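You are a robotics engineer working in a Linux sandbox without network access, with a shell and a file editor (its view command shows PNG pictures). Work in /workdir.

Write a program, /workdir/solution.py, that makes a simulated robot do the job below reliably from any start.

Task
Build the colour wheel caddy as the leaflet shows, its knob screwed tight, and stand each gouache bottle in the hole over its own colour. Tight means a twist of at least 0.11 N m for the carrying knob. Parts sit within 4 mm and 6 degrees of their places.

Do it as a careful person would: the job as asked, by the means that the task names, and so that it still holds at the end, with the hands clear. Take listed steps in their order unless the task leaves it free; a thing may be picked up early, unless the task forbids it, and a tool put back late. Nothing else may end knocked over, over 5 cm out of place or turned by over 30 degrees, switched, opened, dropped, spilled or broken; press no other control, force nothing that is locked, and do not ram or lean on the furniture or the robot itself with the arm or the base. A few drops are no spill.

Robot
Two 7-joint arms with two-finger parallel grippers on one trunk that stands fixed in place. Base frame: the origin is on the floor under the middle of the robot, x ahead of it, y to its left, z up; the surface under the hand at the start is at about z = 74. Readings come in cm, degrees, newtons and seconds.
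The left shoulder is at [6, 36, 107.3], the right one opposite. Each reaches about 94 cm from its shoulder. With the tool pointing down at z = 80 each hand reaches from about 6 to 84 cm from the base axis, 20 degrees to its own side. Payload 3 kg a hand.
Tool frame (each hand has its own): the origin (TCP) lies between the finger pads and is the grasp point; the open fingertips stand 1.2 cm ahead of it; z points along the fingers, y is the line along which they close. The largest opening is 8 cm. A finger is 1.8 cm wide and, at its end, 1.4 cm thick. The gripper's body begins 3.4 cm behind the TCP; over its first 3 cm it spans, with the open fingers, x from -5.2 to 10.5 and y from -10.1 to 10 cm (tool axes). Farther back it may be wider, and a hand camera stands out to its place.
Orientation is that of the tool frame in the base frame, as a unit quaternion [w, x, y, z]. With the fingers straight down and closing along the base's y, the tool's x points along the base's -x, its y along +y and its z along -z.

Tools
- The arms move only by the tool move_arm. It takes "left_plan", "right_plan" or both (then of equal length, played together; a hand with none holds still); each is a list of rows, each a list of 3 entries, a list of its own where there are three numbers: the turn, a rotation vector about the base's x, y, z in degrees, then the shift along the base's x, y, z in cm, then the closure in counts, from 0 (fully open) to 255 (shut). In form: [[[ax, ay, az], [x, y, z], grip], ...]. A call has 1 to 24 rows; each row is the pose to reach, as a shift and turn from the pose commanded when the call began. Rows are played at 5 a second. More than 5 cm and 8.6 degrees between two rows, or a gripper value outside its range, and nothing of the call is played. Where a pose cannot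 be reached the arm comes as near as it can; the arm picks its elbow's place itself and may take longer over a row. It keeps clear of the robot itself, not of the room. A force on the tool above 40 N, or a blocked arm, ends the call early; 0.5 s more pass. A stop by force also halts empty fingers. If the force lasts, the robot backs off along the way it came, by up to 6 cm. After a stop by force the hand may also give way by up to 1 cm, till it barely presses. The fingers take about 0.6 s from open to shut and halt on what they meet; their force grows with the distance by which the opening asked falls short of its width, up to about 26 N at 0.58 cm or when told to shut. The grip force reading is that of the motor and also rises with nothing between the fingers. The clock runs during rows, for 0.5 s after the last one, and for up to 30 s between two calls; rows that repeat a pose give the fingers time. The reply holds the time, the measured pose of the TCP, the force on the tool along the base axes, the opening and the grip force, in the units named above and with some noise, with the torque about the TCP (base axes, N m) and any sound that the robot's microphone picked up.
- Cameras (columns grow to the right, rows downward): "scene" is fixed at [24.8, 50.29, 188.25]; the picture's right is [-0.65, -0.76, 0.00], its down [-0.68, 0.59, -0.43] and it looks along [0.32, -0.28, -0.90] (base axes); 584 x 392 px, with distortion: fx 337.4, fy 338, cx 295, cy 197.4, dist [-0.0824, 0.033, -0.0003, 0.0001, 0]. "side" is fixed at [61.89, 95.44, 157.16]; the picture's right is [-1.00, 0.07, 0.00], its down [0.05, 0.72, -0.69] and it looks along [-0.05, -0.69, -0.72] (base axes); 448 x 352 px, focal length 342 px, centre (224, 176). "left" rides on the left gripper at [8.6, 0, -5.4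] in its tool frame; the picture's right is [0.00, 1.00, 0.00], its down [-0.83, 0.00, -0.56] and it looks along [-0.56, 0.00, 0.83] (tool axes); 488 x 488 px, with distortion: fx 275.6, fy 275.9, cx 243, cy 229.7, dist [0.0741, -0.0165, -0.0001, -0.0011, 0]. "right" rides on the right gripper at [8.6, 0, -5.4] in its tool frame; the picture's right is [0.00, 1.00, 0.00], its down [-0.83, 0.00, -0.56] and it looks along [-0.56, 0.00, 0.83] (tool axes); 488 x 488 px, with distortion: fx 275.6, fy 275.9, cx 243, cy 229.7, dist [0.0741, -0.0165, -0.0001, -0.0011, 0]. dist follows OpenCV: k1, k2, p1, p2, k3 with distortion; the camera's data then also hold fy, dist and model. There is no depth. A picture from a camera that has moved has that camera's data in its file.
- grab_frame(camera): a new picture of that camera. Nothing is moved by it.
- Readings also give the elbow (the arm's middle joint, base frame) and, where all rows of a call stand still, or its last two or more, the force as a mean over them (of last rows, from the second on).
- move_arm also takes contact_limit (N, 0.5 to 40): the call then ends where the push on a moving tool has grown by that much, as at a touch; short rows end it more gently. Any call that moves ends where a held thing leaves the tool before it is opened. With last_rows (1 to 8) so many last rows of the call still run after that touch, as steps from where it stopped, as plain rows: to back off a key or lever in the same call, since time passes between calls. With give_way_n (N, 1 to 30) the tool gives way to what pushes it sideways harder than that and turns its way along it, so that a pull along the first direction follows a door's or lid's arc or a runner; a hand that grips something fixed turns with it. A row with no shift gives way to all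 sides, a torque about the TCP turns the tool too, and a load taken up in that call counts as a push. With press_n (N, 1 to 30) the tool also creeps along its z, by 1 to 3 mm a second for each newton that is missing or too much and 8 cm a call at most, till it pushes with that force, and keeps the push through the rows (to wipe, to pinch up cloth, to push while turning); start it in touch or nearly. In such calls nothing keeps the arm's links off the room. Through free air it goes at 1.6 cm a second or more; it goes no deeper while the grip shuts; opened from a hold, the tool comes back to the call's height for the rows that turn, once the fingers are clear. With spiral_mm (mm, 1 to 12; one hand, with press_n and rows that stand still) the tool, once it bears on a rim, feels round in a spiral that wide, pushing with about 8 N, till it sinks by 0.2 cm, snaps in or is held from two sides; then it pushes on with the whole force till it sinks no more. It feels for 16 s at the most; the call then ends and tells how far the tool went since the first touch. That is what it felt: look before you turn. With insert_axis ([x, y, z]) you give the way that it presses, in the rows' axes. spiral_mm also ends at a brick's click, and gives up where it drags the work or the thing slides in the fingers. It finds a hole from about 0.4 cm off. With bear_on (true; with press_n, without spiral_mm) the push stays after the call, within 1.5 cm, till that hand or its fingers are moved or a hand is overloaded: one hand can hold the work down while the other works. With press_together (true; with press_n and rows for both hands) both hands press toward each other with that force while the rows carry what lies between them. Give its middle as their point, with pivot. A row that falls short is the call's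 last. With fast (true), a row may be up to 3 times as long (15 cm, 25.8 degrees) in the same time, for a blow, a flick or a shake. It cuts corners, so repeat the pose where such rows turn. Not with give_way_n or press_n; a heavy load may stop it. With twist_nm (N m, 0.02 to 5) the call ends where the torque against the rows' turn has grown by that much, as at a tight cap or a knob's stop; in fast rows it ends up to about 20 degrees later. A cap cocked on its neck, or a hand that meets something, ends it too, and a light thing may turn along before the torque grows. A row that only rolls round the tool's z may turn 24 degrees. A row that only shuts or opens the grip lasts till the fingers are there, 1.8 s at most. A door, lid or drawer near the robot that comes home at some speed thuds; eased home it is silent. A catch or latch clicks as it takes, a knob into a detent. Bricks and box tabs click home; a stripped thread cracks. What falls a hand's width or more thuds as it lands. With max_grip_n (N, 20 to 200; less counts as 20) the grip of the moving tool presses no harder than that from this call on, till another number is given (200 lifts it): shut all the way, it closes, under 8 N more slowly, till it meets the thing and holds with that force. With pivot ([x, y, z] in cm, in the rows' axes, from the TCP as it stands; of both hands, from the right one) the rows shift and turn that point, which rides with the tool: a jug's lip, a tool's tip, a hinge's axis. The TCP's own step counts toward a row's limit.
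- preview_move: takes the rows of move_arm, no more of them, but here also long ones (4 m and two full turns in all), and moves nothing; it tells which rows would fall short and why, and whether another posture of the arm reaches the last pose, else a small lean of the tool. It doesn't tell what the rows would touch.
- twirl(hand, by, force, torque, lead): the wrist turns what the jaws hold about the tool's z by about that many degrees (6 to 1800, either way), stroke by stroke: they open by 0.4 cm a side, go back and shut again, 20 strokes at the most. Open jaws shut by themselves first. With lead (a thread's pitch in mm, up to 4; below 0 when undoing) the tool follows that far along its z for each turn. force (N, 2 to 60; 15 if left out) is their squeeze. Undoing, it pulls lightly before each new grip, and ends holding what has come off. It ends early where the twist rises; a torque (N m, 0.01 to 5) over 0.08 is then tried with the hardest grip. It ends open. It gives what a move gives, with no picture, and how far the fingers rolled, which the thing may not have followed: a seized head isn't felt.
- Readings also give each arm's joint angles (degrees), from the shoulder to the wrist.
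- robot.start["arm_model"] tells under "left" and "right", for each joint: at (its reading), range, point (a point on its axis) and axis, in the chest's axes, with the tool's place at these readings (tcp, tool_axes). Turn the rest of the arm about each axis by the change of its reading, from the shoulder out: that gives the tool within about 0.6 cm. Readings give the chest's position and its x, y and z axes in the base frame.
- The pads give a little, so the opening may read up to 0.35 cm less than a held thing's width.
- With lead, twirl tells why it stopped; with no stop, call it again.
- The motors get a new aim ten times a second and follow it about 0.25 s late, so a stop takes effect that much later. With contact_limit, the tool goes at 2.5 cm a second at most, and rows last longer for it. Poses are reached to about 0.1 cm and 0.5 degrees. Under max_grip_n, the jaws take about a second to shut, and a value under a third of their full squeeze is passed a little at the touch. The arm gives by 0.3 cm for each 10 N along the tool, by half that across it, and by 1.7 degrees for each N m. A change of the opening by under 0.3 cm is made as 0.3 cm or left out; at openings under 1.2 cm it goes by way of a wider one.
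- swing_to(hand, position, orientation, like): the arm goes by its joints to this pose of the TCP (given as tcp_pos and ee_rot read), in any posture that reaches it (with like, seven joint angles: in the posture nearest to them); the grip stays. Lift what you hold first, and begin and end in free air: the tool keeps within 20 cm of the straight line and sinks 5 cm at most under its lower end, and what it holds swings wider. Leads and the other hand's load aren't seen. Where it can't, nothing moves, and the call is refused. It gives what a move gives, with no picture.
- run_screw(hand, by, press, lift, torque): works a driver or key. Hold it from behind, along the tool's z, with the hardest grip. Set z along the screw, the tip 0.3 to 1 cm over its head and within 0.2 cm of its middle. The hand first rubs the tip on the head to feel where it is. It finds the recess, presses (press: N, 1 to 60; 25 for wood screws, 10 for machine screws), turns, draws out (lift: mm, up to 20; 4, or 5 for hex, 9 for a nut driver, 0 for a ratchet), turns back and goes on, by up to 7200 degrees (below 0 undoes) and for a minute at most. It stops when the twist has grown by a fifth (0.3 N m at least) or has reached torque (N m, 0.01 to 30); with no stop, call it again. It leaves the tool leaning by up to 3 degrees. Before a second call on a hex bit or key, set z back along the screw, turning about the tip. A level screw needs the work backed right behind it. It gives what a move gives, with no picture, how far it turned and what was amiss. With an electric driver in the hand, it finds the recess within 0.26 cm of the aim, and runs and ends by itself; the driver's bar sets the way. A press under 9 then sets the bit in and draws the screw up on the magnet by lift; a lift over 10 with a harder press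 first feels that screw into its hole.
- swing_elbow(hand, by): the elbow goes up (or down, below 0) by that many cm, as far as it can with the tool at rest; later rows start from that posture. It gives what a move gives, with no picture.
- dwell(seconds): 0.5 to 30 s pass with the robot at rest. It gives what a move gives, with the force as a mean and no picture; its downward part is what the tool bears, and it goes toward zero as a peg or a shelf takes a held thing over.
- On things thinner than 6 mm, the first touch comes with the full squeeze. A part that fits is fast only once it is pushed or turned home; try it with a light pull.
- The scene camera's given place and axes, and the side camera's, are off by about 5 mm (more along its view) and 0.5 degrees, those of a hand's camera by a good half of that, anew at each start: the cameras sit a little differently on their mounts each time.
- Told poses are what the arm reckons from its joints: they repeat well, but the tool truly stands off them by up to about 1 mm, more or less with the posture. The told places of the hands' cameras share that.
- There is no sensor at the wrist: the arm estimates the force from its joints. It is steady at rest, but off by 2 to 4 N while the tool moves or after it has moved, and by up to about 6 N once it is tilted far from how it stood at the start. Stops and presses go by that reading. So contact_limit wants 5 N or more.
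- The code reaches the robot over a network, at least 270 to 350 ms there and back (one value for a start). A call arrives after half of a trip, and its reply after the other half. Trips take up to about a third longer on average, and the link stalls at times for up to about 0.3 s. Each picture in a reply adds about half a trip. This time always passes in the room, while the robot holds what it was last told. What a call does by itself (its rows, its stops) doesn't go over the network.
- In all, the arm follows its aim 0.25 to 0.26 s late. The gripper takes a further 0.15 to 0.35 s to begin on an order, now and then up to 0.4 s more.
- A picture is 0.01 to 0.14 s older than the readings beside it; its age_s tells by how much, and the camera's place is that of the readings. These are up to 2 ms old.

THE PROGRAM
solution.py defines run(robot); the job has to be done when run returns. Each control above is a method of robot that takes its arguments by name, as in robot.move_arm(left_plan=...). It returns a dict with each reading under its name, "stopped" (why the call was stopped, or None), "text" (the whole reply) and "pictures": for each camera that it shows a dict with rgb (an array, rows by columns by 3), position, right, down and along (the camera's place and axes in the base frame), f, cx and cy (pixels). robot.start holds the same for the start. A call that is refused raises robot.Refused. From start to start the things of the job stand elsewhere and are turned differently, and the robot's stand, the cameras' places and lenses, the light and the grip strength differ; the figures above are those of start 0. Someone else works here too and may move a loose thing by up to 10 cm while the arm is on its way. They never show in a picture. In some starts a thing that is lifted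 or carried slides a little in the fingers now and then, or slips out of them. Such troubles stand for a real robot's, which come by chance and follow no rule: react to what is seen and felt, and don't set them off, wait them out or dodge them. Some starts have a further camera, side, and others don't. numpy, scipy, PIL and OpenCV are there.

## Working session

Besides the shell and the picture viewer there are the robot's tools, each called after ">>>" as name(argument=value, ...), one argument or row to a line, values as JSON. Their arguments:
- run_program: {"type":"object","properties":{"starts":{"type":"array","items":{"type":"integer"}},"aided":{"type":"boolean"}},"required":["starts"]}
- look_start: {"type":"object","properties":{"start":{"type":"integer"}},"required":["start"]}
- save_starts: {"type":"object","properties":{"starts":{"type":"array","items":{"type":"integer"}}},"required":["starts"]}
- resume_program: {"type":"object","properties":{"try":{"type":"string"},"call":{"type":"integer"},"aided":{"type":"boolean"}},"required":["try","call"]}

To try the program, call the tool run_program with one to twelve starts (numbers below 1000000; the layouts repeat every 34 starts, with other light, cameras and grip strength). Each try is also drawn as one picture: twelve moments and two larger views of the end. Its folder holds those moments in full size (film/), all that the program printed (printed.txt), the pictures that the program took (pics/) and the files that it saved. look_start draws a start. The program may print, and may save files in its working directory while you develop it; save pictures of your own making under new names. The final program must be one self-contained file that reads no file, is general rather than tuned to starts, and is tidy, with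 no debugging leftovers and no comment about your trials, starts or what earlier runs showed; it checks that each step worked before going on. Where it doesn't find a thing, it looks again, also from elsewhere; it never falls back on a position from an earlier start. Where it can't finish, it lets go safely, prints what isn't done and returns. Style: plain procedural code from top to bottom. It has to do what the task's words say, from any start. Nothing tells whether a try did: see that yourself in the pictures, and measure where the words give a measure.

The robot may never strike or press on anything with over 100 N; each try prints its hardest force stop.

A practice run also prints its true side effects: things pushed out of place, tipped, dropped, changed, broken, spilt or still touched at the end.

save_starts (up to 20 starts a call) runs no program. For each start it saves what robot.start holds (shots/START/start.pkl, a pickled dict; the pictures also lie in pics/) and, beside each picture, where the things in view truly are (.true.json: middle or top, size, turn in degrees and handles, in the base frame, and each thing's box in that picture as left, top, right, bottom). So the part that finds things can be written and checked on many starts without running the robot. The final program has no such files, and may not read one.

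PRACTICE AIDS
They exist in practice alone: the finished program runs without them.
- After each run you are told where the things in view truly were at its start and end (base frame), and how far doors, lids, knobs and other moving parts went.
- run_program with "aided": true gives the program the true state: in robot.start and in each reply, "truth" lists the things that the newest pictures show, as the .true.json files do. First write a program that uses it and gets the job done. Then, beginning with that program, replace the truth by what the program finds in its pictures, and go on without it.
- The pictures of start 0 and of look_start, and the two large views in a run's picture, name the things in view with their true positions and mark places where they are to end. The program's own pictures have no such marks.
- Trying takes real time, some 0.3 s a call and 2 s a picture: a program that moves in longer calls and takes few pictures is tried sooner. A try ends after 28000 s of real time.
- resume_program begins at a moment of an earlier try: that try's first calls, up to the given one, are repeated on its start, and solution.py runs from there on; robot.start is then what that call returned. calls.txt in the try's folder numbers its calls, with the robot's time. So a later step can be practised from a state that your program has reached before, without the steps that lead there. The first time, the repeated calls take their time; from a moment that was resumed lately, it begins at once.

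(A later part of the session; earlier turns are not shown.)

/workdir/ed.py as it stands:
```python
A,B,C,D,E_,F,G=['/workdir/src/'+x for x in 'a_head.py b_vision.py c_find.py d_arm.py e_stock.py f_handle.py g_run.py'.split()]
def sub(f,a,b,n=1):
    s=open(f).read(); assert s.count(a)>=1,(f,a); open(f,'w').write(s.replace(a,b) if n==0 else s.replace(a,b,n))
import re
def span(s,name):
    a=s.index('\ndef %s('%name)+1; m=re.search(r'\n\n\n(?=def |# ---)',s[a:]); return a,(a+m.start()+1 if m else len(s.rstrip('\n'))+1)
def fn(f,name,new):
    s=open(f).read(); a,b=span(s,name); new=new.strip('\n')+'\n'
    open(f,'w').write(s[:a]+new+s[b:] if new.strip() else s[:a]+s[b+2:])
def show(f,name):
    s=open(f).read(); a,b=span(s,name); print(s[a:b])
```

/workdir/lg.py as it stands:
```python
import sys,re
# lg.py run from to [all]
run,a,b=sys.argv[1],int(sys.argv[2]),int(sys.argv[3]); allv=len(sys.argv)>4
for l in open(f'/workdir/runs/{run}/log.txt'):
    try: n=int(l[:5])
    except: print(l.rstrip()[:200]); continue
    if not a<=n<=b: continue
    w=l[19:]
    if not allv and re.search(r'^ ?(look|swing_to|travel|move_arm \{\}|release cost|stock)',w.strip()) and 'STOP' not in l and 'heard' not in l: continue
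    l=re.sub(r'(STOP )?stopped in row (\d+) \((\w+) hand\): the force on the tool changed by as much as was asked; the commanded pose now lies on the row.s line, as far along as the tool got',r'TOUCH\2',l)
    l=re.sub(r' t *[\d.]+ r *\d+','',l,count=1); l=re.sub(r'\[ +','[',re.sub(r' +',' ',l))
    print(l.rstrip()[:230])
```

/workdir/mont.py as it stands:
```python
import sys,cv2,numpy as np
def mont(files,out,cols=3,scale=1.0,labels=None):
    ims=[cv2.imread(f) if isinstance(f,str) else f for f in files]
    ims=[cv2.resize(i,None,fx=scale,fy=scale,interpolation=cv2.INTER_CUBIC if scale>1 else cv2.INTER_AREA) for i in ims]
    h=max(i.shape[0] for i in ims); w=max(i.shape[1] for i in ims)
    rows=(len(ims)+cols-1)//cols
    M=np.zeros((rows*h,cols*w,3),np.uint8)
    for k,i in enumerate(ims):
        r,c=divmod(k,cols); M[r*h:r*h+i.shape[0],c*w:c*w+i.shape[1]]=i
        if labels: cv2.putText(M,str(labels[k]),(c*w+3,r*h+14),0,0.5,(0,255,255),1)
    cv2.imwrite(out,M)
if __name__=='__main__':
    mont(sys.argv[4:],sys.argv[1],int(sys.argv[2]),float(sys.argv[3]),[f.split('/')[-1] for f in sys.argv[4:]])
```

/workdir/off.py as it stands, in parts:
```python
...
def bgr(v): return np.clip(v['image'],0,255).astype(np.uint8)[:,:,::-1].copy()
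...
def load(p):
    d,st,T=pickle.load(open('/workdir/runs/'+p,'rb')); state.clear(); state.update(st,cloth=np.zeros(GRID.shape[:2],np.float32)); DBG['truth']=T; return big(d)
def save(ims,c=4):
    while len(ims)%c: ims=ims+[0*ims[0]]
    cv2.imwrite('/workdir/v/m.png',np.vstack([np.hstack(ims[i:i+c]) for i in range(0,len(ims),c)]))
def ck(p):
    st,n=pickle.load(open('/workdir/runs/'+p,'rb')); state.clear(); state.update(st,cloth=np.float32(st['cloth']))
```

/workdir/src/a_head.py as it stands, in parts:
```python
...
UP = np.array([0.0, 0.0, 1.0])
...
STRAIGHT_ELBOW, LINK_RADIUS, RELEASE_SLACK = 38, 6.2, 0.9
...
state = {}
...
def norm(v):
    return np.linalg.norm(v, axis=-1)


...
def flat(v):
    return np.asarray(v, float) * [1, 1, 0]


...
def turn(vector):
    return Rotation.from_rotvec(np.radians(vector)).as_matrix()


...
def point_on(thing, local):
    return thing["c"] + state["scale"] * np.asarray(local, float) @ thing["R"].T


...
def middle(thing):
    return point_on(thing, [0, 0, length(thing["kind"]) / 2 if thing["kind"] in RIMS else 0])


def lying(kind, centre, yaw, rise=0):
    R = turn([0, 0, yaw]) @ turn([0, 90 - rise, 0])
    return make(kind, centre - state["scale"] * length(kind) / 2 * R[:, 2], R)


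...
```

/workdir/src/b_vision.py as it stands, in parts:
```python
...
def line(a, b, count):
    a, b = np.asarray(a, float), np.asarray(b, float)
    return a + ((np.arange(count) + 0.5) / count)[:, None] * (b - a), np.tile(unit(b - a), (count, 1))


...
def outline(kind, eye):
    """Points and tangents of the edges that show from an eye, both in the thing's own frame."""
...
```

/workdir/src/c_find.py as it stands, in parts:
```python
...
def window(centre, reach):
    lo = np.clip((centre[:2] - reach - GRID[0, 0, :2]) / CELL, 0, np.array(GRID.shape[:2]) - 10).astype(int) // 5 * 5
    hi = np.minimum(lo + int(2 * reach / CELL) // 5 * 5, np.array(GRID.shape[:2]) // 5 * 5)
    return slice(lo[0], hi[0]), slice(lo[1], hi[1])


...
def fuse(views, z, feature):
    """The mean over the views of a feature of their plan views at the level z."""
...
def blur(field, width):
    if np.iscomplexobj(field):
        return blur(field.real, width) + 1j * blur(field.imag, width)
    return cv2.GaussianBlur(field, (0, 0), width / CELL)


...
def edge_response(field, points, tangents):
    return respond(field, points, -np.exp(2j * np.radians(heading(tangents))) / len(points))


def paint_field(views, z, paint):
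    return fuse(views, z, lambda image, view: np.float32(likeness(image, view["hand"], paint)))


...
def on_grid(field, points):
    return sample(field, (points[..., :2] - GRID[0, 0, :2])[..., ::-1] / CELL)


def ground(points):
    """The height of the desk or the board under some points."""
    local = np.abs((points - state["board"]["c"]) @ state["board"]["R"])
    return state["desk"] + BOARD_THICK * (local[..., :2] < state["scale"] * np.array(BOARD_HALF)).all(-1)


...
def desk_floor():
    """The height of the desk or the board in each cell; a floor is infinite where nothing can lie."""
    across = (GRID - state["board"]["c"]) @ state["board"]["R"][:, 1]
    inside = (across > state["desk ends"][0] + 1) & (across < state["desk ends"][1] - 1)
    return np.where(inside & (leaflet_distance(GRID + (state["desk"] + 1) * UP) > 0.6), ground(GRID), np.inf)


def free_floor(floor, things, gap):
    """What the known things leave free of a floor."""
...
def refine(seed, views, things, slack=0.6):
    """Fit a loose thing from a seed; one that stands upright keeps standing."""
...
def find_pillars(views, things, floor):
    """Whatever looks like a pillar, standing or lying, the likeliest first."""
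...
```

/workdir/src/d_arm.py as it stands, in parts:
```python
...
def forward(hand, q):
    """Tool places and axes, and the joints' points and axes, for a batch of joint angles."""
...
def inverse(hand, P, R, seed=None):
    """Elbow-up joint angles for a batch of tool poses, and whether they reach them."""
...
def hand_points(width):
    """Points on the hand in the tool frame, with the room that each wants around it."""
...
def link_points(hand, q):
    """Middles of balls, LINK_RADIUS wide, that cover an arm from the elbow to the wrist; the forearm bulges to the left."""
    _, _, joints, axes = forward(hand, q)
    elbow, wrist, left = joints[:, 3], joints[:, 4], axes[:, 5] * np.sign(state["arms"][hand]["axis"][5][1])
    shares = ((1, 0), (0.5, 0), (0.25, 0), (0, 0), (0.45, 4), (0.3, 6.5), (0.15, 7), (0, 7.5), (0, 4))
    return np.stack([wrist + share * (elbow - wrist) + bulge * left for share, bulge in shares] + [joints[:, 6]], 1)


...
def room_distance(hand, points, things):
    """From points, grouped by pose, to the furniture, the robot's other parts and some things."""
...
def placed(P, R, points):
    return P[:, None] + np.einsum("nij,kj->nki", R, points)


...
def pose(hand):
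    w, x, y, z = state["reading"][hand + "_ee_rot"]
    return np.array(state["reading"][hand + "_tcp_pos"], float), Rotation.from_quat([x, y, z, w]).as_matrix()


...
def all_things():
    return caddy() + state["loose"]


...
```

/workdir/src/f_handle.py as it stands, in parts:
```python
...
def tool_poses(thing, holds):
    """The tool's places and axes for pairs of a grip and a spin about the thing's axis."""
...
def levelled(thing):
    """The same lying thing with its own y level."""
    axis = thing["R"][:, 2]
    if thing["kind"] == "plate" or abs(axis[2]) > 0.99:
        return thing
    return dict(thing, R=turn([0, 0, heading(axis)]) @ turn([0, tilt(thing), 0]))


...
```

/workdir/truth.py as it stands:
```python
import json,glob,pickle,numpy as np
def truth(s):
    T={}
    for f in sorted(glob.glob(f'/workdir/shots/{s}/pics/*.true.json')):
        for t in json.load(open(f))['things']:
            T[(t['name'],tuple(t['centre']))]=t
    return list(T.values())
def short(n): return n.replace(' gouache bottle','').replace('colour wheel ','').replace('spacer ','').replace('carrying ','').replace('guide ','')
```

```bash
cd /workdir && python3 lg.py 025_start9 80 112 all | grep -E "PLAN|MISHAP|feel|hold pillar|at grip" | sed -e 's/ tool \[.*\] \[/ F[/'  | cut -c1-190; python3 lg.py 025_start19 164 174 all | cut -c1-150; python3 - <<'E'
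import sys; sys.path.insert(0,'/workdir')
from off import *
print(sorted(glob.glob('/workdir/runs/025_start9/d_*')))
views,thing=load('025_start9/d_inspect_0428.pkl')
save([bgr(v) for v in views],3)
E
python3 -c "
from ed import *
for n in ('find_pillars','refine','polish','free_floor','desk_floor','fuse','edges','edge_response','peaks'): show(C,n)"
```

```text
 87 PLAN pillar None [68.72 46.12 75.18] tilt 90 left ((4.6, 65, (0.855458394412723), 2.0), (180)) cost 9.3 pillar 3 [65.37 5.25 76.41] 0.0
 94 at grip [0. 0.04 0.14] 0.65 TRUE[spacer e[0.02 -0.03 0.03] tilt 90.0/90] tcp err [0.04 -0.05 0.05]
 99 hold pillar 0.04 [0.04 -0. 0.01] turn [0.03 0.03 0.05] score 0.52/0.54 gain 0.07/-0.09 w 0.00 TRUE[spacer e[-0.01 0.12 -0.21] tilt 90.0/90]
 103 hold pillar SLID 0.19 [-0.03 -0.04 -0.08] turn [0.04 -2.1 0.08] score 0.68/0.54 gain 0.21/-0.05 w 0.00 TRUE[spacer e[0.03 0.13 0.16] tilt 0.2/0]
 106 hold pillar 0.12 [-0.07 0.01 -0.02] turn [-0.08 -1.27 -0.16] score 0.81/0.68 gain -0.02/-0.08 w 0.00 TRUE[spacer e[-0.03 0.08 0.08] tilt 0.1/2]
 110 feel [0. 0. 0.] at [0.75 -0.55 1.21] F[-1.4, -3.2, -0.7]
 164 move_arm {'contact_limit': 8} l [63.42, 19.98, 81.01] F [-1.9, -1.4, -1.2] w 1.4
 165 move_arm {'contact_limit': 6} l [63.5, 20.05, 80.47] F [-2.0, -1.4, -1.3] w 1.4 TOUCH8
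 166 move_arm {'contact_limit': 6} l [63.45, 20.02, 79.82] F [-2.3, 0.5, -0.4] w 1.4 TOUCH9
 167 move_arm {'contact_limit': 6} l [63.45, 20.02, 79.82] F [-2.6, 0.1, -0.3] w 1.4 TOUCH4
 167 feel [0. 0. 0.] at [-0.02 0.04 0.06] tool [-0.03 -0.02] [-2.6, 0.1, -0.3]
 168 move_arm {} l [63.44, 19.97, 79.82] F [-2.39, -0.1, -0.75] w 2.4
 169 move_arm {} l [63.43, 19.98, 82.29] F [-2.9, -0.1, -0.9] w 2.4
 170 move_arm {} l [63.41, 19.98, 85.82] F [-3.4, -0.5, -2.0] w 2.4
 171 look left
 172 move_arm {} l [63.4, 19.95, 91.77] F [-2.0, -1.0, -2.2] w 2.4
 173 look left
 173 base [-0.01 -0.04 -0.02] -0.04 score 0.93 461 TRUE[colour e[-0.01 -0.05 -0.02] tilt 0.0/0]
 173 seated? pillar 1 [-0. 0.1 0.49] tilt 1.5 score 0.71 118 TRUE[spacer e[-0.04 0.08 0.47] tilt 1.5/0]
 173 NOT SEATED pillar 1
 173 MISHAP the pillar does not sit in its place at call 173
 173 CHECKPOINT ['pillar 3']
 174 move_arm {} l [63.4, 19.94, 91.75] F [-1.94, -0.96, -1.81] w 8.0
 174 travel left [66.08 19.95 98.74] level 13.5 detour 0 room 2.8 q [15. 17. 0. 108. 0. 55. -165.]
['/workdir/runs/025_start9/d_hold_0103.pkl', '/workdir/runs/025_start9/d_hold_0338.pkl', '/workdir/runs/025_start9/d_inspect_0087.pkl', '/workdir/runs/025_start9/d_inspect_0386.pkl', '/workdir/runs/025_start9/d_inspect_0421.pkl', '/workdir/runs/025_start9/d_inspect_0428.pkl', '/workdir/runs/025_start9/d_inspect_0434.pkl', '/workdir/runs/025_start9/d_inspect_0440.pkl', '/workdir/runs/025_start9/d_recover_0261.pkl', '/workdir/runs/025_start9/d_recover_0380.pkl', '/workdir/runs/025_start9/d_survey_0080.pkl']
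def find_pillars(views, things, floor):
    """Whatever looks like a pillar, standing or lying, the likeliest first."""
    scale, level, free = state["scale"], floor.min(), free_floor(floor, things, 0.7)
    sides, trust = np.zeros((2,) + GRID.shape[:2], np.float32), np.full(GRID.shape[:2], 0.1)
    for view in views:
        cells = view_window(view)
        points = GRID[cells] + (level + 3) * UP
        across = np.cross(UP, unit(flat(points - camera(view)[0])))
        slices = [plan_view(view, level + z, cells) for z in (1.9, 2.7, 3.5, 4.3)]
        weight = np.min([w for _, w in slices], axis=0)
        strength = np.zeros(GRID.shape[:2], np.float32)
        strength[cells] = (np.mean([edges(image) for image, _ in slices], axis=0) * np.exp(-2j * np.radians(heading(across)))).real
        for k, side in enumerate((-1, 1)):
            sides[k][cells] += weight * on_grid(strength, points + side * 0.75 * scale * across)
        trust[cells] += weight
    wood = [blur(paint_field(views, level + z, "wood"), 0.4) for z in (4.9, 1.2)]
    cues = [sides.mean(0) / trust, ring_response(views, floor, 4.8, [0.75]), ring_response(views, floor, 5.6, [0.33])]
    standing = np.cbrt(np.prod(np.maximum(cues, 0), axis=0)) * wood[0]
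    seeds = [make("pillar", place) for _, place, _ in peaks(lambda R: standing, [0], 18, 0.8, free)]
    field = fuse(views, level + 1.1, edges)
    shape = lying("pillar", np.zeros(3), 0)
    points, tangents = outline("pillar", 100 * UP @ shape["R"])
    points, tangents = point_on(shape, points), tangents @ shape["R"].T
    board = state["board"]
    holders = box_distance((GRID + board["c"][2] * UP - board["c"]) @ board["R"], scale * HOLDERS_AT, np.eye(3), scale * HOLDERS_HALF)
    beyond, onward = (np.concatenate(p) for p in zip(*(line([3.6 * k, y, 0], [5.6 * k, y, 0], 8) for k in (-1, 1) for y in (-0.7, 0.7))))

    def lies(R):
        return (edge_response(field, points @ R.T, tangents @ R.T) - 0.7 * np.maximum(edge_response(field, beyond @ R.T, onward @ R.T), 0)) * wood[1]

    spots = peaks(lies, np.arange(0, 180, 10), 16, 1.2, np.where(holders > 0.5, free, np.inf))
    seeds += [lying("pillar", place + 0.75 * scale * UP, yaw) for _, place, yaw in spots]
    fits, found = sorted((refine(seed, views, things, 0.4) for seed in seeds), key=lambda t: -t["score"]), []
    for pillar in sorted((polish(t, views, things) if t["score"] > 0.2 else t for t in fits), key=lambda t: -t["score"]):
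        if pillar["seen"] > 60 and all(norm(middle(pillar) - middle(other)) > 2.5 for other in found):
            found.append(pillar)
    return found

def refine(seed, views, things, slack=0.6):
    """Fit a loose thing from a seed; one that stands upright keeps standing."""
    views = nearest_views(views, middle(seed), 6)
    if not views:
        return dict(seed, score=0.0, seen=0)
    twist = [1, 1, 5] if seed["kind"] == "plate" else 0 if abs(seed["R"][2, 2]) > 0.999 else 8
    reach = slack * views[0]["f"][0] / norm(camera(views[0])[0] - middle(seed))
    reaches = [r for r in (reach, 0.7 * reach, 0.45 * reach, 0.25 * reach) if r > 2.5] + [2.5, 2, 2]
    return fit(seed, views, slack, twist, reaches, solids_of(things))

def polish(thing, views, things):
    """Refit a lying thing from seeds around it for as long as that betters the fit."""
    while 30 < tilt(thing) < 150 and thing["score"] < 0.68:
        along, centre = unit(flat(thing["R"][:, 2])), middle(thing)
        nudges = [(0, 0, -13), (0, 0, 13), (-0.9, 0, 0), (0.9, 0, 0), (0, -0.5, 0), (0, 0.5, 0)]
        seeds = [dict(thing, c=centre + a * along + b * np.cross(UP, along) + turn([0, 0, yaw]) @ (thing["c"] - centre), R=turn([0, 0, yaw]) @ thing["R"])
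                 for a, b, yaw in nudges]
        best = max((refine(seed, views, things, 0.45) for seed in seeds), key=lambda t: t["score"])
        if best["score"] < thing["score"] + 0.04:
            break
        thing = best
    return thing

def free_floor(floor, things, gap):
    """What the known things leave free of a floor."""
    points, free = GRID[::2, ::2], np.ones(GRID[::2, ::2].shape[:2], np.uint8)
    for foot, axis, height, radius, _ in solids_of(things):
        level = (foot + axis * height / 2)[2]
        if level > floor.min():
            free &= cylinder_distance(points + level * UP, foot, axis, height, radius) > gap
    return np.where(cv2.resize(free, GRID.shape[1::-1], interpolation=cv2.INTER_NEAREST), floor, np.inf)

def desk_floor():
    """The height of the desk or the board in each cell; a floor is infinite where nothing can lie."""
    across = (GRID - state["board"]["c"]) @ state["board"]["R"][:, 1]
    inside = (across > state["desk ends"][0] + 1) & (across < state["desk ends"][1] - 1)
    return np.where(inside & (leaflet_distance(GRID + (state["desk"] + 1) * UP) > 0.6), ground(GRID), np.inf)

def fuse(views, z, feature):
    """The mean over the views of a feature of their plan views at the level z."""
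    total, trust = None, np.full(GRID.shape[:2], 0.05, np.float32)
    for view in views:
        cells = view_window(view)
        image, weight = plan_view(view, z, cells)
        value = feature(image, view)
        if total is None:
            total = np.zeros(GRID.shape[:2] + value.shape[2:], value.dtype)
        total[cells] += (value.T * weight.T).T
        trust[cells] += weight
    return (total.T / trust.T).T

def edges(image, view=None):
    """Edge strength from 0 to 1, with twice the angle of the edge's normal as its phase."""
    image = cv2.GaussianBlur(image, (0, 0), 0.6)
    g = (cv2.Sobel(image, -1, 0, 1) + 1j * cv2.Sobel(image, -1, 1, 0)) / 8
    square = g[..., 0] ** 2 + g[..., 1] ** 2 + g[..., 2] ** 2
    return (square / (np.abs(square) + 50)).astype(np.complex64)

def edge_response(field, points, tangents):
    return respond(field, points, -np.exp(2j * np.radians(heading(tangents))) / len(points))

def peaks(response, yaws, count, apart, floor=0.0):
    """The best places of a response over some yaws, as (value, place on the floor, yaw)."""
    best, best_yaw = np.full(GRID.shape[:2], -9.0), np.zeros(GRID.shape[:2])
    for yaw in yaws:
        value = response(turn([0, 0, yaw]))
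        best_yaw[value > best] = yaw
        best = np.maximum(best, value)
    floor = np.broadcast_to(floor, best.shape)
    best, found = np.where(np.isfinite(floor), best, -9.0), []
    while len(found) < count and best.max() > -9:
        i, j = np.unravel_index(best.argmax(), best.shape)
        found.append((best[i, j], GRID[i, j] + floor[i, j] * UP, best_yaw[i, j]))
        cv2.circle(best, (int(j), int(i)), int(apart / CELL), -9.0, -1)
    return found
```

View /workdir/v/m.png

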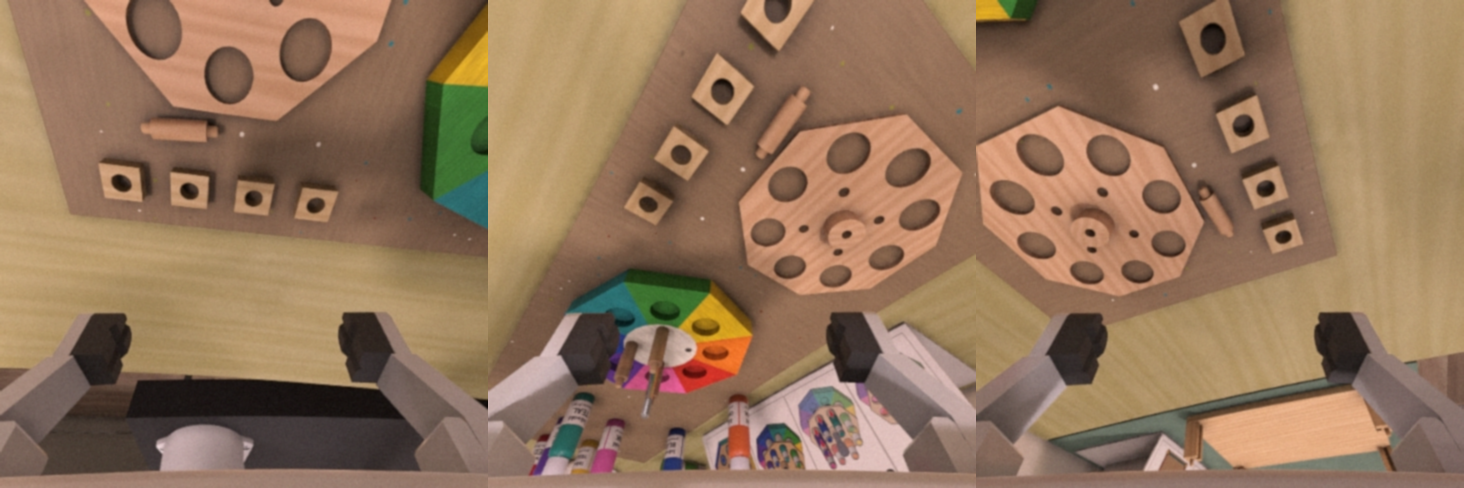

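```bash
cd /workdir && python3 lg.py 025_start9 104 114 all | grep move_arm | cut -c1-130;  python3 lg.py 025_start9 194 201 all | grep move_arm | cut -c1-130; grep -E "^ (109|110|197) .*move_arm" runs/025_start9/log.txt | cut -c100-420; cat > t18.py <<'E'
from off import *
views,thing=load('025_start9/d_inspect_0428.pkl')
state['loose']=[t for t in state['loose'] if t['kind']!='pillar']; things=all_things()
p=np.array([66.5,33.6,75.9]); floor=desk_floor(); print(floor.min(),ground(p),state['scale'],state['no pillar'])
print('free',on_grid(np.float32(np.isfinite(free_floor(floor,things,.7))),p[None]),'wood',on_grid(blur(paint_field(views,floor.min()+1.2,'wood'),.4),p[None]))
for yaw in (0,88): 
    t=refine(lying('pillar',p,yaw),views,things,.4); print(middle(t),t['score'],t['seen'])
print([(middle(t),round(t['score'],2)) for t in find_pillars(views,things,floor)[:4]])
E
python3 t18.py
```

```text
 104 move_arm {'contact_limit': 8} l [65.14, 4.36, 83.86] F [-0.1, -4.7, 1.8] w 1.34
 105 move_arm {'contact_limit': 8} l [65.2, 4.43, 82.77] F [0.5, -5.6, 0.4] w 1.34
 107 move_arm {'contact_limit': 8} l [65.23, 4.31, 82.36] F [0.4, -3.5, -1.1] w 1.34 {'the left wrist leant on something, up to 8 
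 108 move_arm {'contact_limit': 8} l [65.16, 4.33, 82.15] F [-0.5, -3.6, -0.2] w 1.34 {'the left wrist leant on something, up to 1
 109 move_arm {'contact_limit': 6} l [65.82, 3.92, 82.07] F [-1.2, -4.5, 1.5] w 1.34 STOP stopped in row 17 (left hand): the arm w
 110 move_arm {'contact_limit': 6} l [65.92, 3.79, 82.05] F [-1.4, -3.2, -0.7] w 1.34 STOP stopped in row 17 (left hand): the arm 
 111 move_arm {} l [65.15, 4.49, 82.44] F [-0.6, -3.3, -0.7] w 1.34 {'the left wrist leant on something, up to 7 N': '', 'hardest 
 112 move_arm {} l [65.17, 4.35, 82.3] F [1.0, -2.7, -1.0] w 1.34 {'hardest press of base, trunk or arm so far': '47 N', 'stops so
 113 move_arm {'contact_limit': 6} l [65.77, 4.01, 82.09] F [-1.8, -3.0, 0.4] w 1.34 STOP stopped in row 18 (left hand): the arm w
 114 move_arm {'contact_limit': 6} l [65.98, 3.89, 82.01] F [0.3, -2.9, -0.6] w 1.34 STOP stopped in row 16 (left hand): the arm w
 194 move_arm {'contact_limit': 8} l [65.32, 4.18, 82.37] F [1.9, -1.8, 0.3] w 1.32 {'hardest press of base, trunk or arm so far':
 195 move_arm {'contact_limit': 8} l [65.34, 4.11, 82.06] F [-1.2, -3.1, 0.0] w 1.32 {'hardest press of base, trunk or arm so far'
 196 move_arm {'contact_limit': 6} l [65.34, 4.09, 81.31] F [0.3, -3.4, 2.1] w 1.32 STOP stopped in row 12 (left hand): the arm wa
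 197 move_arm {'contact_limit': 6} l [65.61, 3.85, 81.22] F [-2.6, -1.5, 0.2] w 1.32 {'the left wrist leant on something, up to 35
 198 move_arm {'contact_limit': 6} l [65.8, 3.76, 81.3] F [-3.2, -1.5, -1.6] w 1.32 STOP stopped in row 8 (left hand): the arm was
 199 move_arm {} l [65.26, 4.16, 81.67] F [-0.9, -4.2, -0.3] w 1.32 {'the left wrist leant on something, up to 8 N': '', 'hardest 
 200 move_arm {} l [65.38, 4.15, 81.65] F [-2.2, -4.4, 3.0] w 1.32 {'hardest press of base, trunk or arm so far': '47 N', 'stops s
 201 move_arm {'contact_limit': 6} l [65.39, 4.13, 81.64] F [-1.7, -4.5, 2.4] w 1.34 TOUCH4 {'hardest press of base, trunk or arm 
STOP stopped in row 17 (left hand): the arm was blocked (hand on something outside); the commanded pose is now the measured one {'the left wrist leant on something, up to 47 N': '', 'hardest press of base, trunk or arm so far': '47 N', 'stops so far': 1}
 STOP stopped in row 17 (left hand): the arm was blocked (hand on something outside); the commanded pose is now the measured one {'the left wrist leant on something, up to 47 N': '', 'hardest press of base, trunk or arm so far': '47 N', 'stops so far': 2}
 {'the left wrist leant on something, up to 35 N': '', 'hardest press of base, trunk or arm so far': '47 N', 'stops so far': 14}
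74.45753264370668 75.05753264370668 0.9649472682046513 [array([65.38,  6.38, 80.13]), array([66.94,  7.88, 80.12])]
free [1.] wood [0.96]
[66.41 33.65 75.77] 0.13126702535149198 176
[66.51 33.61 75.85] 0.6834303748029626 200
[(array([66.5 , 33.61, 75.84]), np.float64(0.68)), (array([64.64, 27.97, 75.65]), np.float64(0.26)), (array([62.56, 34.68, 77.82]), np.float64(0.22)), (array([61.11, 27.24, 77.84]), np.float64(0.22))]
```

```bash
cd /workdir && grep -c "leant" runs/025_*/log.txt; cat > t18.py <<'E'
from off import *
import off
p=np.array([66.5,33.6,75.9])
pk=off.peaks
def spy(*a,**k):
    r=pk(*a,**k)
    if len(a[1])>3: print('   seeds',[(i,x[1][:2],int(x[2]),round(float(x[0]),2)) for i,x in enumerate(r) if norm(flat(x[1]-p))<2])
    return r
off.peaks=spy
for d in ('recover_0380','inspect_0421','inspect_0428','inspect_0434','inspect_0440'):
    views=load('025_start9/d_%s.pkl'%d); views=views[0] if 'ins' in d else views
    state['loose']=[t for t in state['loose'] if t['kind']!='pillar']; things=all_things(); t0=time.time()
    print(d,[(middle(t),round(float(t['score']),2)) for t in find_pillars(views,things,desk_floor())[:2]],round(refine(lying('pillar',p,88),views,things,.4)['score'],2),round(time.time()-t0))
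E
python3 t18.py; grep -E "^ 10[0-2] " runs/025_start9/log.txt | grep travel | cut -c1-200
```

```text
runs/025_start1/log.txt:0
runs/025_start10/log.txt:0
runs/025_start19/log.txt:0
runs/025_start2/log.txt:0
runs/025_start20/log.txt:0
runs/025_start26/log.txt:0
runs/025_start28/log.txt:0
runs/025_start3/log.txt:0
runs/025_start33/log.txt:0
runs/025_start4/log.txt:0
runs/025_start8/log.txt:2
runs/025_start9/log.txt:49
   seeds []
recover_0380 [(array([ 95.31, -21.71,  75.19]), 0.45), (array([65.08, 32.16, 75.63]), 0.38)] 0.69 5
   seeds [(6, array([65.2, 34.2]), 170, 0.21)]
inspect_0421 [(array([64.37, 29.32, 75.8 ]), 0.4), (array([62.3 , 25.77, 77.77]), 0.36)] 0.69 2
   seeds [(13, array([66.8, 33.4]), 60, 0.18), (14, array([65.2, 32.8]), 170, 0.18)]
inspect_0428 [(array([66.5 , 33.61, 75.84]), 0.68), (array([64.64, 27.97, 75.65]), 0.26)] 0.68 5
   seeds [(14, array([65.2, 32.6]), 170, 0.19)]
inspect_0434 [(array([65.12, 32.46, 75.72]), 0.37), (array([64.59, 27.92, 75.64]), 0.32)] 0.7 3
   seeds [(9, array([65.2, 32.6]), 170, 0.2)]
inspect_0440 [(array([65.18, 32.54, 75.74]), 0.34), (array([64.57, 27.48, 75.62]), 0.29)] 0.69 4
```

```bash
cd /workdir && cat > t19.py <<'E'
from off import *
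p=np.array([66.5,33.6,75.9]); ims=[]
for d in ('recover_0380','inspect_0434'):
    views=load('025_start9/d_%s.pkl'%d); views=views[0] if 'ins' in d else views
    floor=desk_floor(); level=floor.min(); cells=window(p,12)
    for z in (1.1,1.35):
        field = fuse(views, level + z, edges)
        shape = lying("pillar", np.zeros(3), 0)
        points, tangents = outline("pillar", 100 * UP @ shape["R"])
        points, tangents = point_on(shape, points), tangents @ shape["R"].T
        beyond, onward = (np.concatenate(p) for p in zip(*(line([3.6 * k, y, 0], [5.6 * k, y, 0], 8) for k in (-1, 1) for y in (-0.7, 0.7))))
        R=turn([0,0,88]); print(on_grid(edge_response(field, points @ R.T, tangents @ R.T),p[None]),on_grid(edge_response(field, beyond @ R.T, onward @ R.T),p[None]))
        ims.append(cv2.resize(np.uint8(np.clip(np.abs(field[cells])*400,0,255))[...,None].repeat(3,2),None,fx=2,fy=2))
    ims.append(cv2.resize(np.uint8(fuse(views,level+1.35,lambda im,v:im)[cells][...,::-1]),None,fx=2,fy=2))
save(ims,6)
E
python3 t19.py; python3 -c "
from ed import *
for n in ('plan_view','likeness','respond'): show(C,n)"; grep leant runs/025_start8/log.txt | cut -c1-300
```

```text
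[0.13] [0.11]
[0.2] [0.11]
[0.12] [0.19]
[0.22] [0.18]
def plan_view(view, z, cells):
    """A picture as it falls on the level z within a window of the grid, and the trust in each cell."""
    points = GRID[cells][2::5, 2::5] + z * UP
    size = GRID[cells].shape[1::-1]
    uv = cv2.resize(project(view, points).astype(np.float32), size)
    steep = cv2.resize(np.maximum(unit(camera(view)[0] - points)[..., 2], 0).astype(np.float32), size)
    shown = cv2.erode(sample(open_part(view), uv), np.ones((3, 3))) > 0.99
    return sample(view["image"], uv), shown * steep ** 3

def likeness(rgb, hand, paint):
    """From 0 to 1, how much pixels look like a paint, the white of a label or the knob's navy."""
    hue, saturation, value = hue_of(rgb, hand)
    if paint == "white":
        return ramp(saturation, 0.4, 0.25)
    if paint == "wood":
        return ramp(np.abs(wrap(hue - 34)), 24, 16) * ramp(saturation, 0.18, 0.28) * ramp(saturation, 0.9, 0.8)
    if paint == "navy":
        return ramp(value, 0.55, 0.4) * ramp(np.abs(wrap(hue - 245)), 75, 45) * ramp(saturation, 0.66, 0.56)
    off = np.abs(wrap(hue - HUE[paint]))
    if HUE[paint] < 60:
        return ramp(off, 18, 10) * ramp(saturation, 0.58, 0.72)
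    return ramp(off, 28, 16) * ramp(saturation, 0.3, 0.45)

def respond(field, points, weights):
    """At each cell, the weighted sum of a field over offsets; complex fields match by phase."""
    cells = np.round(points[:, :2] / CELL).astype(int)
    half = np.abs(cells).max()
    kernel = np.zeros((2 * half + 1, 2 * half + 1), np.complex64)
    np.add.at(kernel, tuple((cells + half).T), weights)
    parts = [(field.real, kernel.real)] + [(field.imag, kernel.imag)] * np.iscomplexobj(field)
    return sum(cv2.filter2D(np.float32(f), -1, np.float32(k), borderType=cv2.BORDER_CONSTANT) for f, k in parts)

 532 t 961.7 r1536 move_arm {'press_n': 7} r [90.45, -42.48, 76.09] F [-1.2, -1.0, -0.7] w 0.65  {'the right forearm leant on something, up to 29 N': ''}
 533 t 963.5 r1545 move_arm {} r [90.02, -42.47, 79.89] F [-1.9, -2.1, 0.7] w 0.65  {'the right forearm leant on something, up to 28 N': ''}
```

View /workdir/v/m.png

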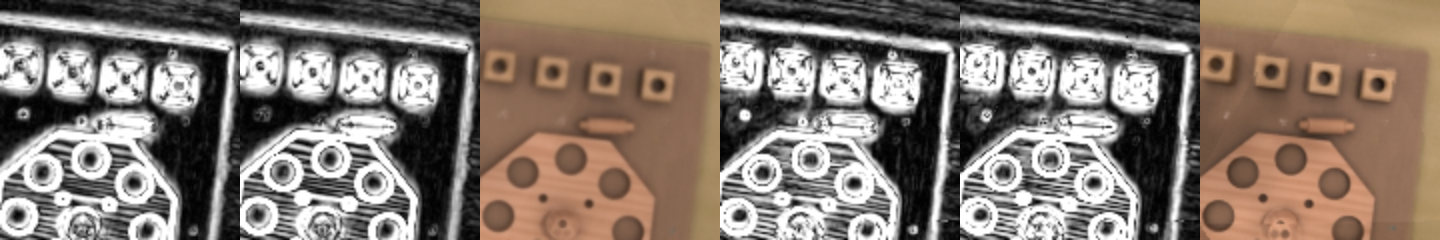

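```bash
cd /workdir && cat > t19.py <<'E'
from off import *
load('025_start9/d_hold_0103.pkl'); h='left'
P,R=pose(h); q0=np.array([state['reading'][h+'_joint angles']]); P=np.array([65.23,4.31,82.4])
q,_=inverse(h,P[None],R[None],q0); print(q0,q); _,_,J,A=forward(h,q); print('desk',state['desk'],'R',R); print(J[0,3:]); print(A[0,3:]); L=link_points(h,q); print(L[0], room_distance(h,L,all_things())-LINK_RADIUS)
print('in tool',(J[0,4:]-P)@R)
pts,room=hand_points(1.4); W=placed(P[None],R[None],pts); d=room_distance(h,W,all_things())[0]; k=np.argsort(d+9*(pts[:,2]>-10))[:3]; print(pts[k],d[k],W[0,k])
print([(t['kind'],middle(t)) for t in state['loose'] if t['c'][0]<66])
ck('025_start8/c_0527.pkl'); h='right'
g=levelled([t for t in state['loose'] if t.get('paint')=='green'][0]); P,R=tool_poses(g,[((4.5,90,2.62,-2.4),210)])
P=np.array([[90.45,-42.48,76.09]]); q,ok=inverse(h,P,R); print(q,ok,state['desk']); L=link_points(h,q); print(L[0], room_distance(h,L,all_things())-LINK_RADIUS)
ck('025_start8/c_0534.pkl'); print(state['reading']['right_joint angles'])
E
python3 t19.py; python3 lg.py 025_start8 527 534 all | grep "move_arm\|travel" | cut -c1-140; ls runs/025_start9/film
```

```text
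[[ 43.4  60.9  -0.6  64.5 -51.4  97.  -45.3]] [[ 42.76  64.65  -0.    62.21 -51.88  96.21 -44.09]]
desk 74.45753264370668 R [[ 0.09  0.98  0.2 ]
 [ 0.42 -0.22  0.88]
 [ 0.9  -0.   -0.43]]
[[ 29.57  14.21 113.38]
 [ 55.76 -10.01  96.94]
 [ 55.76 -10.01  96.94]
 [ 63.26  -4.52  86.65]]
[[ 0.68  0.73  0.  ]
 [-0.59  0.54  0.6 ]
 [ 0.77  0.13  0.63]
 [-0.2  -0.88  0.43]]
[[ 29.57  14.21 113.38]
 [ 42.66   2.1  105.16]
 [ 49.21  -3.96 101.05]
 [ 55.76 -10.01  96.94]
 [ 47.04   1.42 106.85]
 [ 52.88  -1.88 105.96]
 [ 57.19  -5.45 103.81]
 [ 61.5   -9.01 101.66]
 [ 58.82  -9.48  99.46]
 [ 63.26  -4.52  86.65]] [[2.8  2.8  2.8  2.8  2.8  2.8  2.8  2.8  2.8  1.54]]
in tool [[  6.32  -6.12 -20.71]
 [  6.32  -6.12 -20.71]
 [ -0.01   0.   -10.  ]]
[[ -4.7    0.   -16.  ]
 [ -3.32   3.32 -16.  ]
 [ -4.7    0.   -11.  ]] [1.09 1.72 4.48] [[ 61.64 -11.77  84.97]
 [ 65.01 -11.92  86.21]
 [ 62.62  -7.36  82.84]]
[('bottle', array([ 63.39, -13.24,  79.9 ])), ('bottle', array([ 64.02, -22.94,  79.95])), ('bottle', array([ 62.63, -30.92,  79.96])), ('knob', array([ 57.53, -15.55,  76.62])), ('pillar', array([58.11, 46.73, 77.27])), ('pillar', array([47.96, -4.42, 77.18])), ('pillar', array([65.32, 30.88, 77.87]))]
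[[ -3.98  72.53  -0.93  58.37 -15.01  20.32 -65.07]] [ True] 73.59254366480552
[[ 38.54 -38.37 108.93]
 [ 55.69 -39.8   99.48]
 [ 64.27 -40.52  94.75]
 [ 72.84 -41.23  90.03]
 [ 57.01 -36.05  97.69]
 [ 61.92 -34.05  94.33]
 [ 67.01 -33.99  91.39]
 [ 72.11 -33.93  88.45]
 [ 72.45 -37.34  89.18]
 [ 85.65 -41.09  84.75]] [[ 2.8   2.8   2.8   2.8   2.8   2.8   1.94 -0.63  2.02  2.8 ]]
[-4.1, 65.2, -0.6, 64.6, -14.7, 21.1, -65.5]
 527 travel right [92.54 -41.99 81.37] level 13.5 detour 0 room 2.8 q [-3. 61. -0. 59. -12. 31. -69.]
 529 move_arm {} r [92.48, -41.93, 81.32] F [-2.1, -1.5, 0.0] w 3.32
 530 move_arm {} r [92.47, -41.95, 81.34] F [-2.3, -1.26, -0.25] w 0.65
 531 move_arm {'contact_limit': 6} r [92.56, -42.0, 77.48] F [-1.6, -1.8, 0.6] w 0.65 TOUCH23
 532 move_arm {'press_n': 7} r [90.45, -42.48, 76.09] F [-1.2, -1.0, -0.7] w 0.65 {'the right forearm leant on something, up to 29 N': ''}
 533 move_arm {} r [90.02, -42.47, 79.89] F [-1.9, -2.1, 0.7] w 0.65 {'the right forearm leant on something, up to 28 N': ''}
 534 move_arm {} r [90.46, -42.44, 81.06] F [-0.6, -1.4, 0.1] w 0.65
00_0s.png
01_37s.png
02_65s.png
03_105s.png
04_171s.png
05_214s.png
06_300s.png
07_372s.png
08_520s.png
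09_733s.png
10_816s.png
11_922s.png
```

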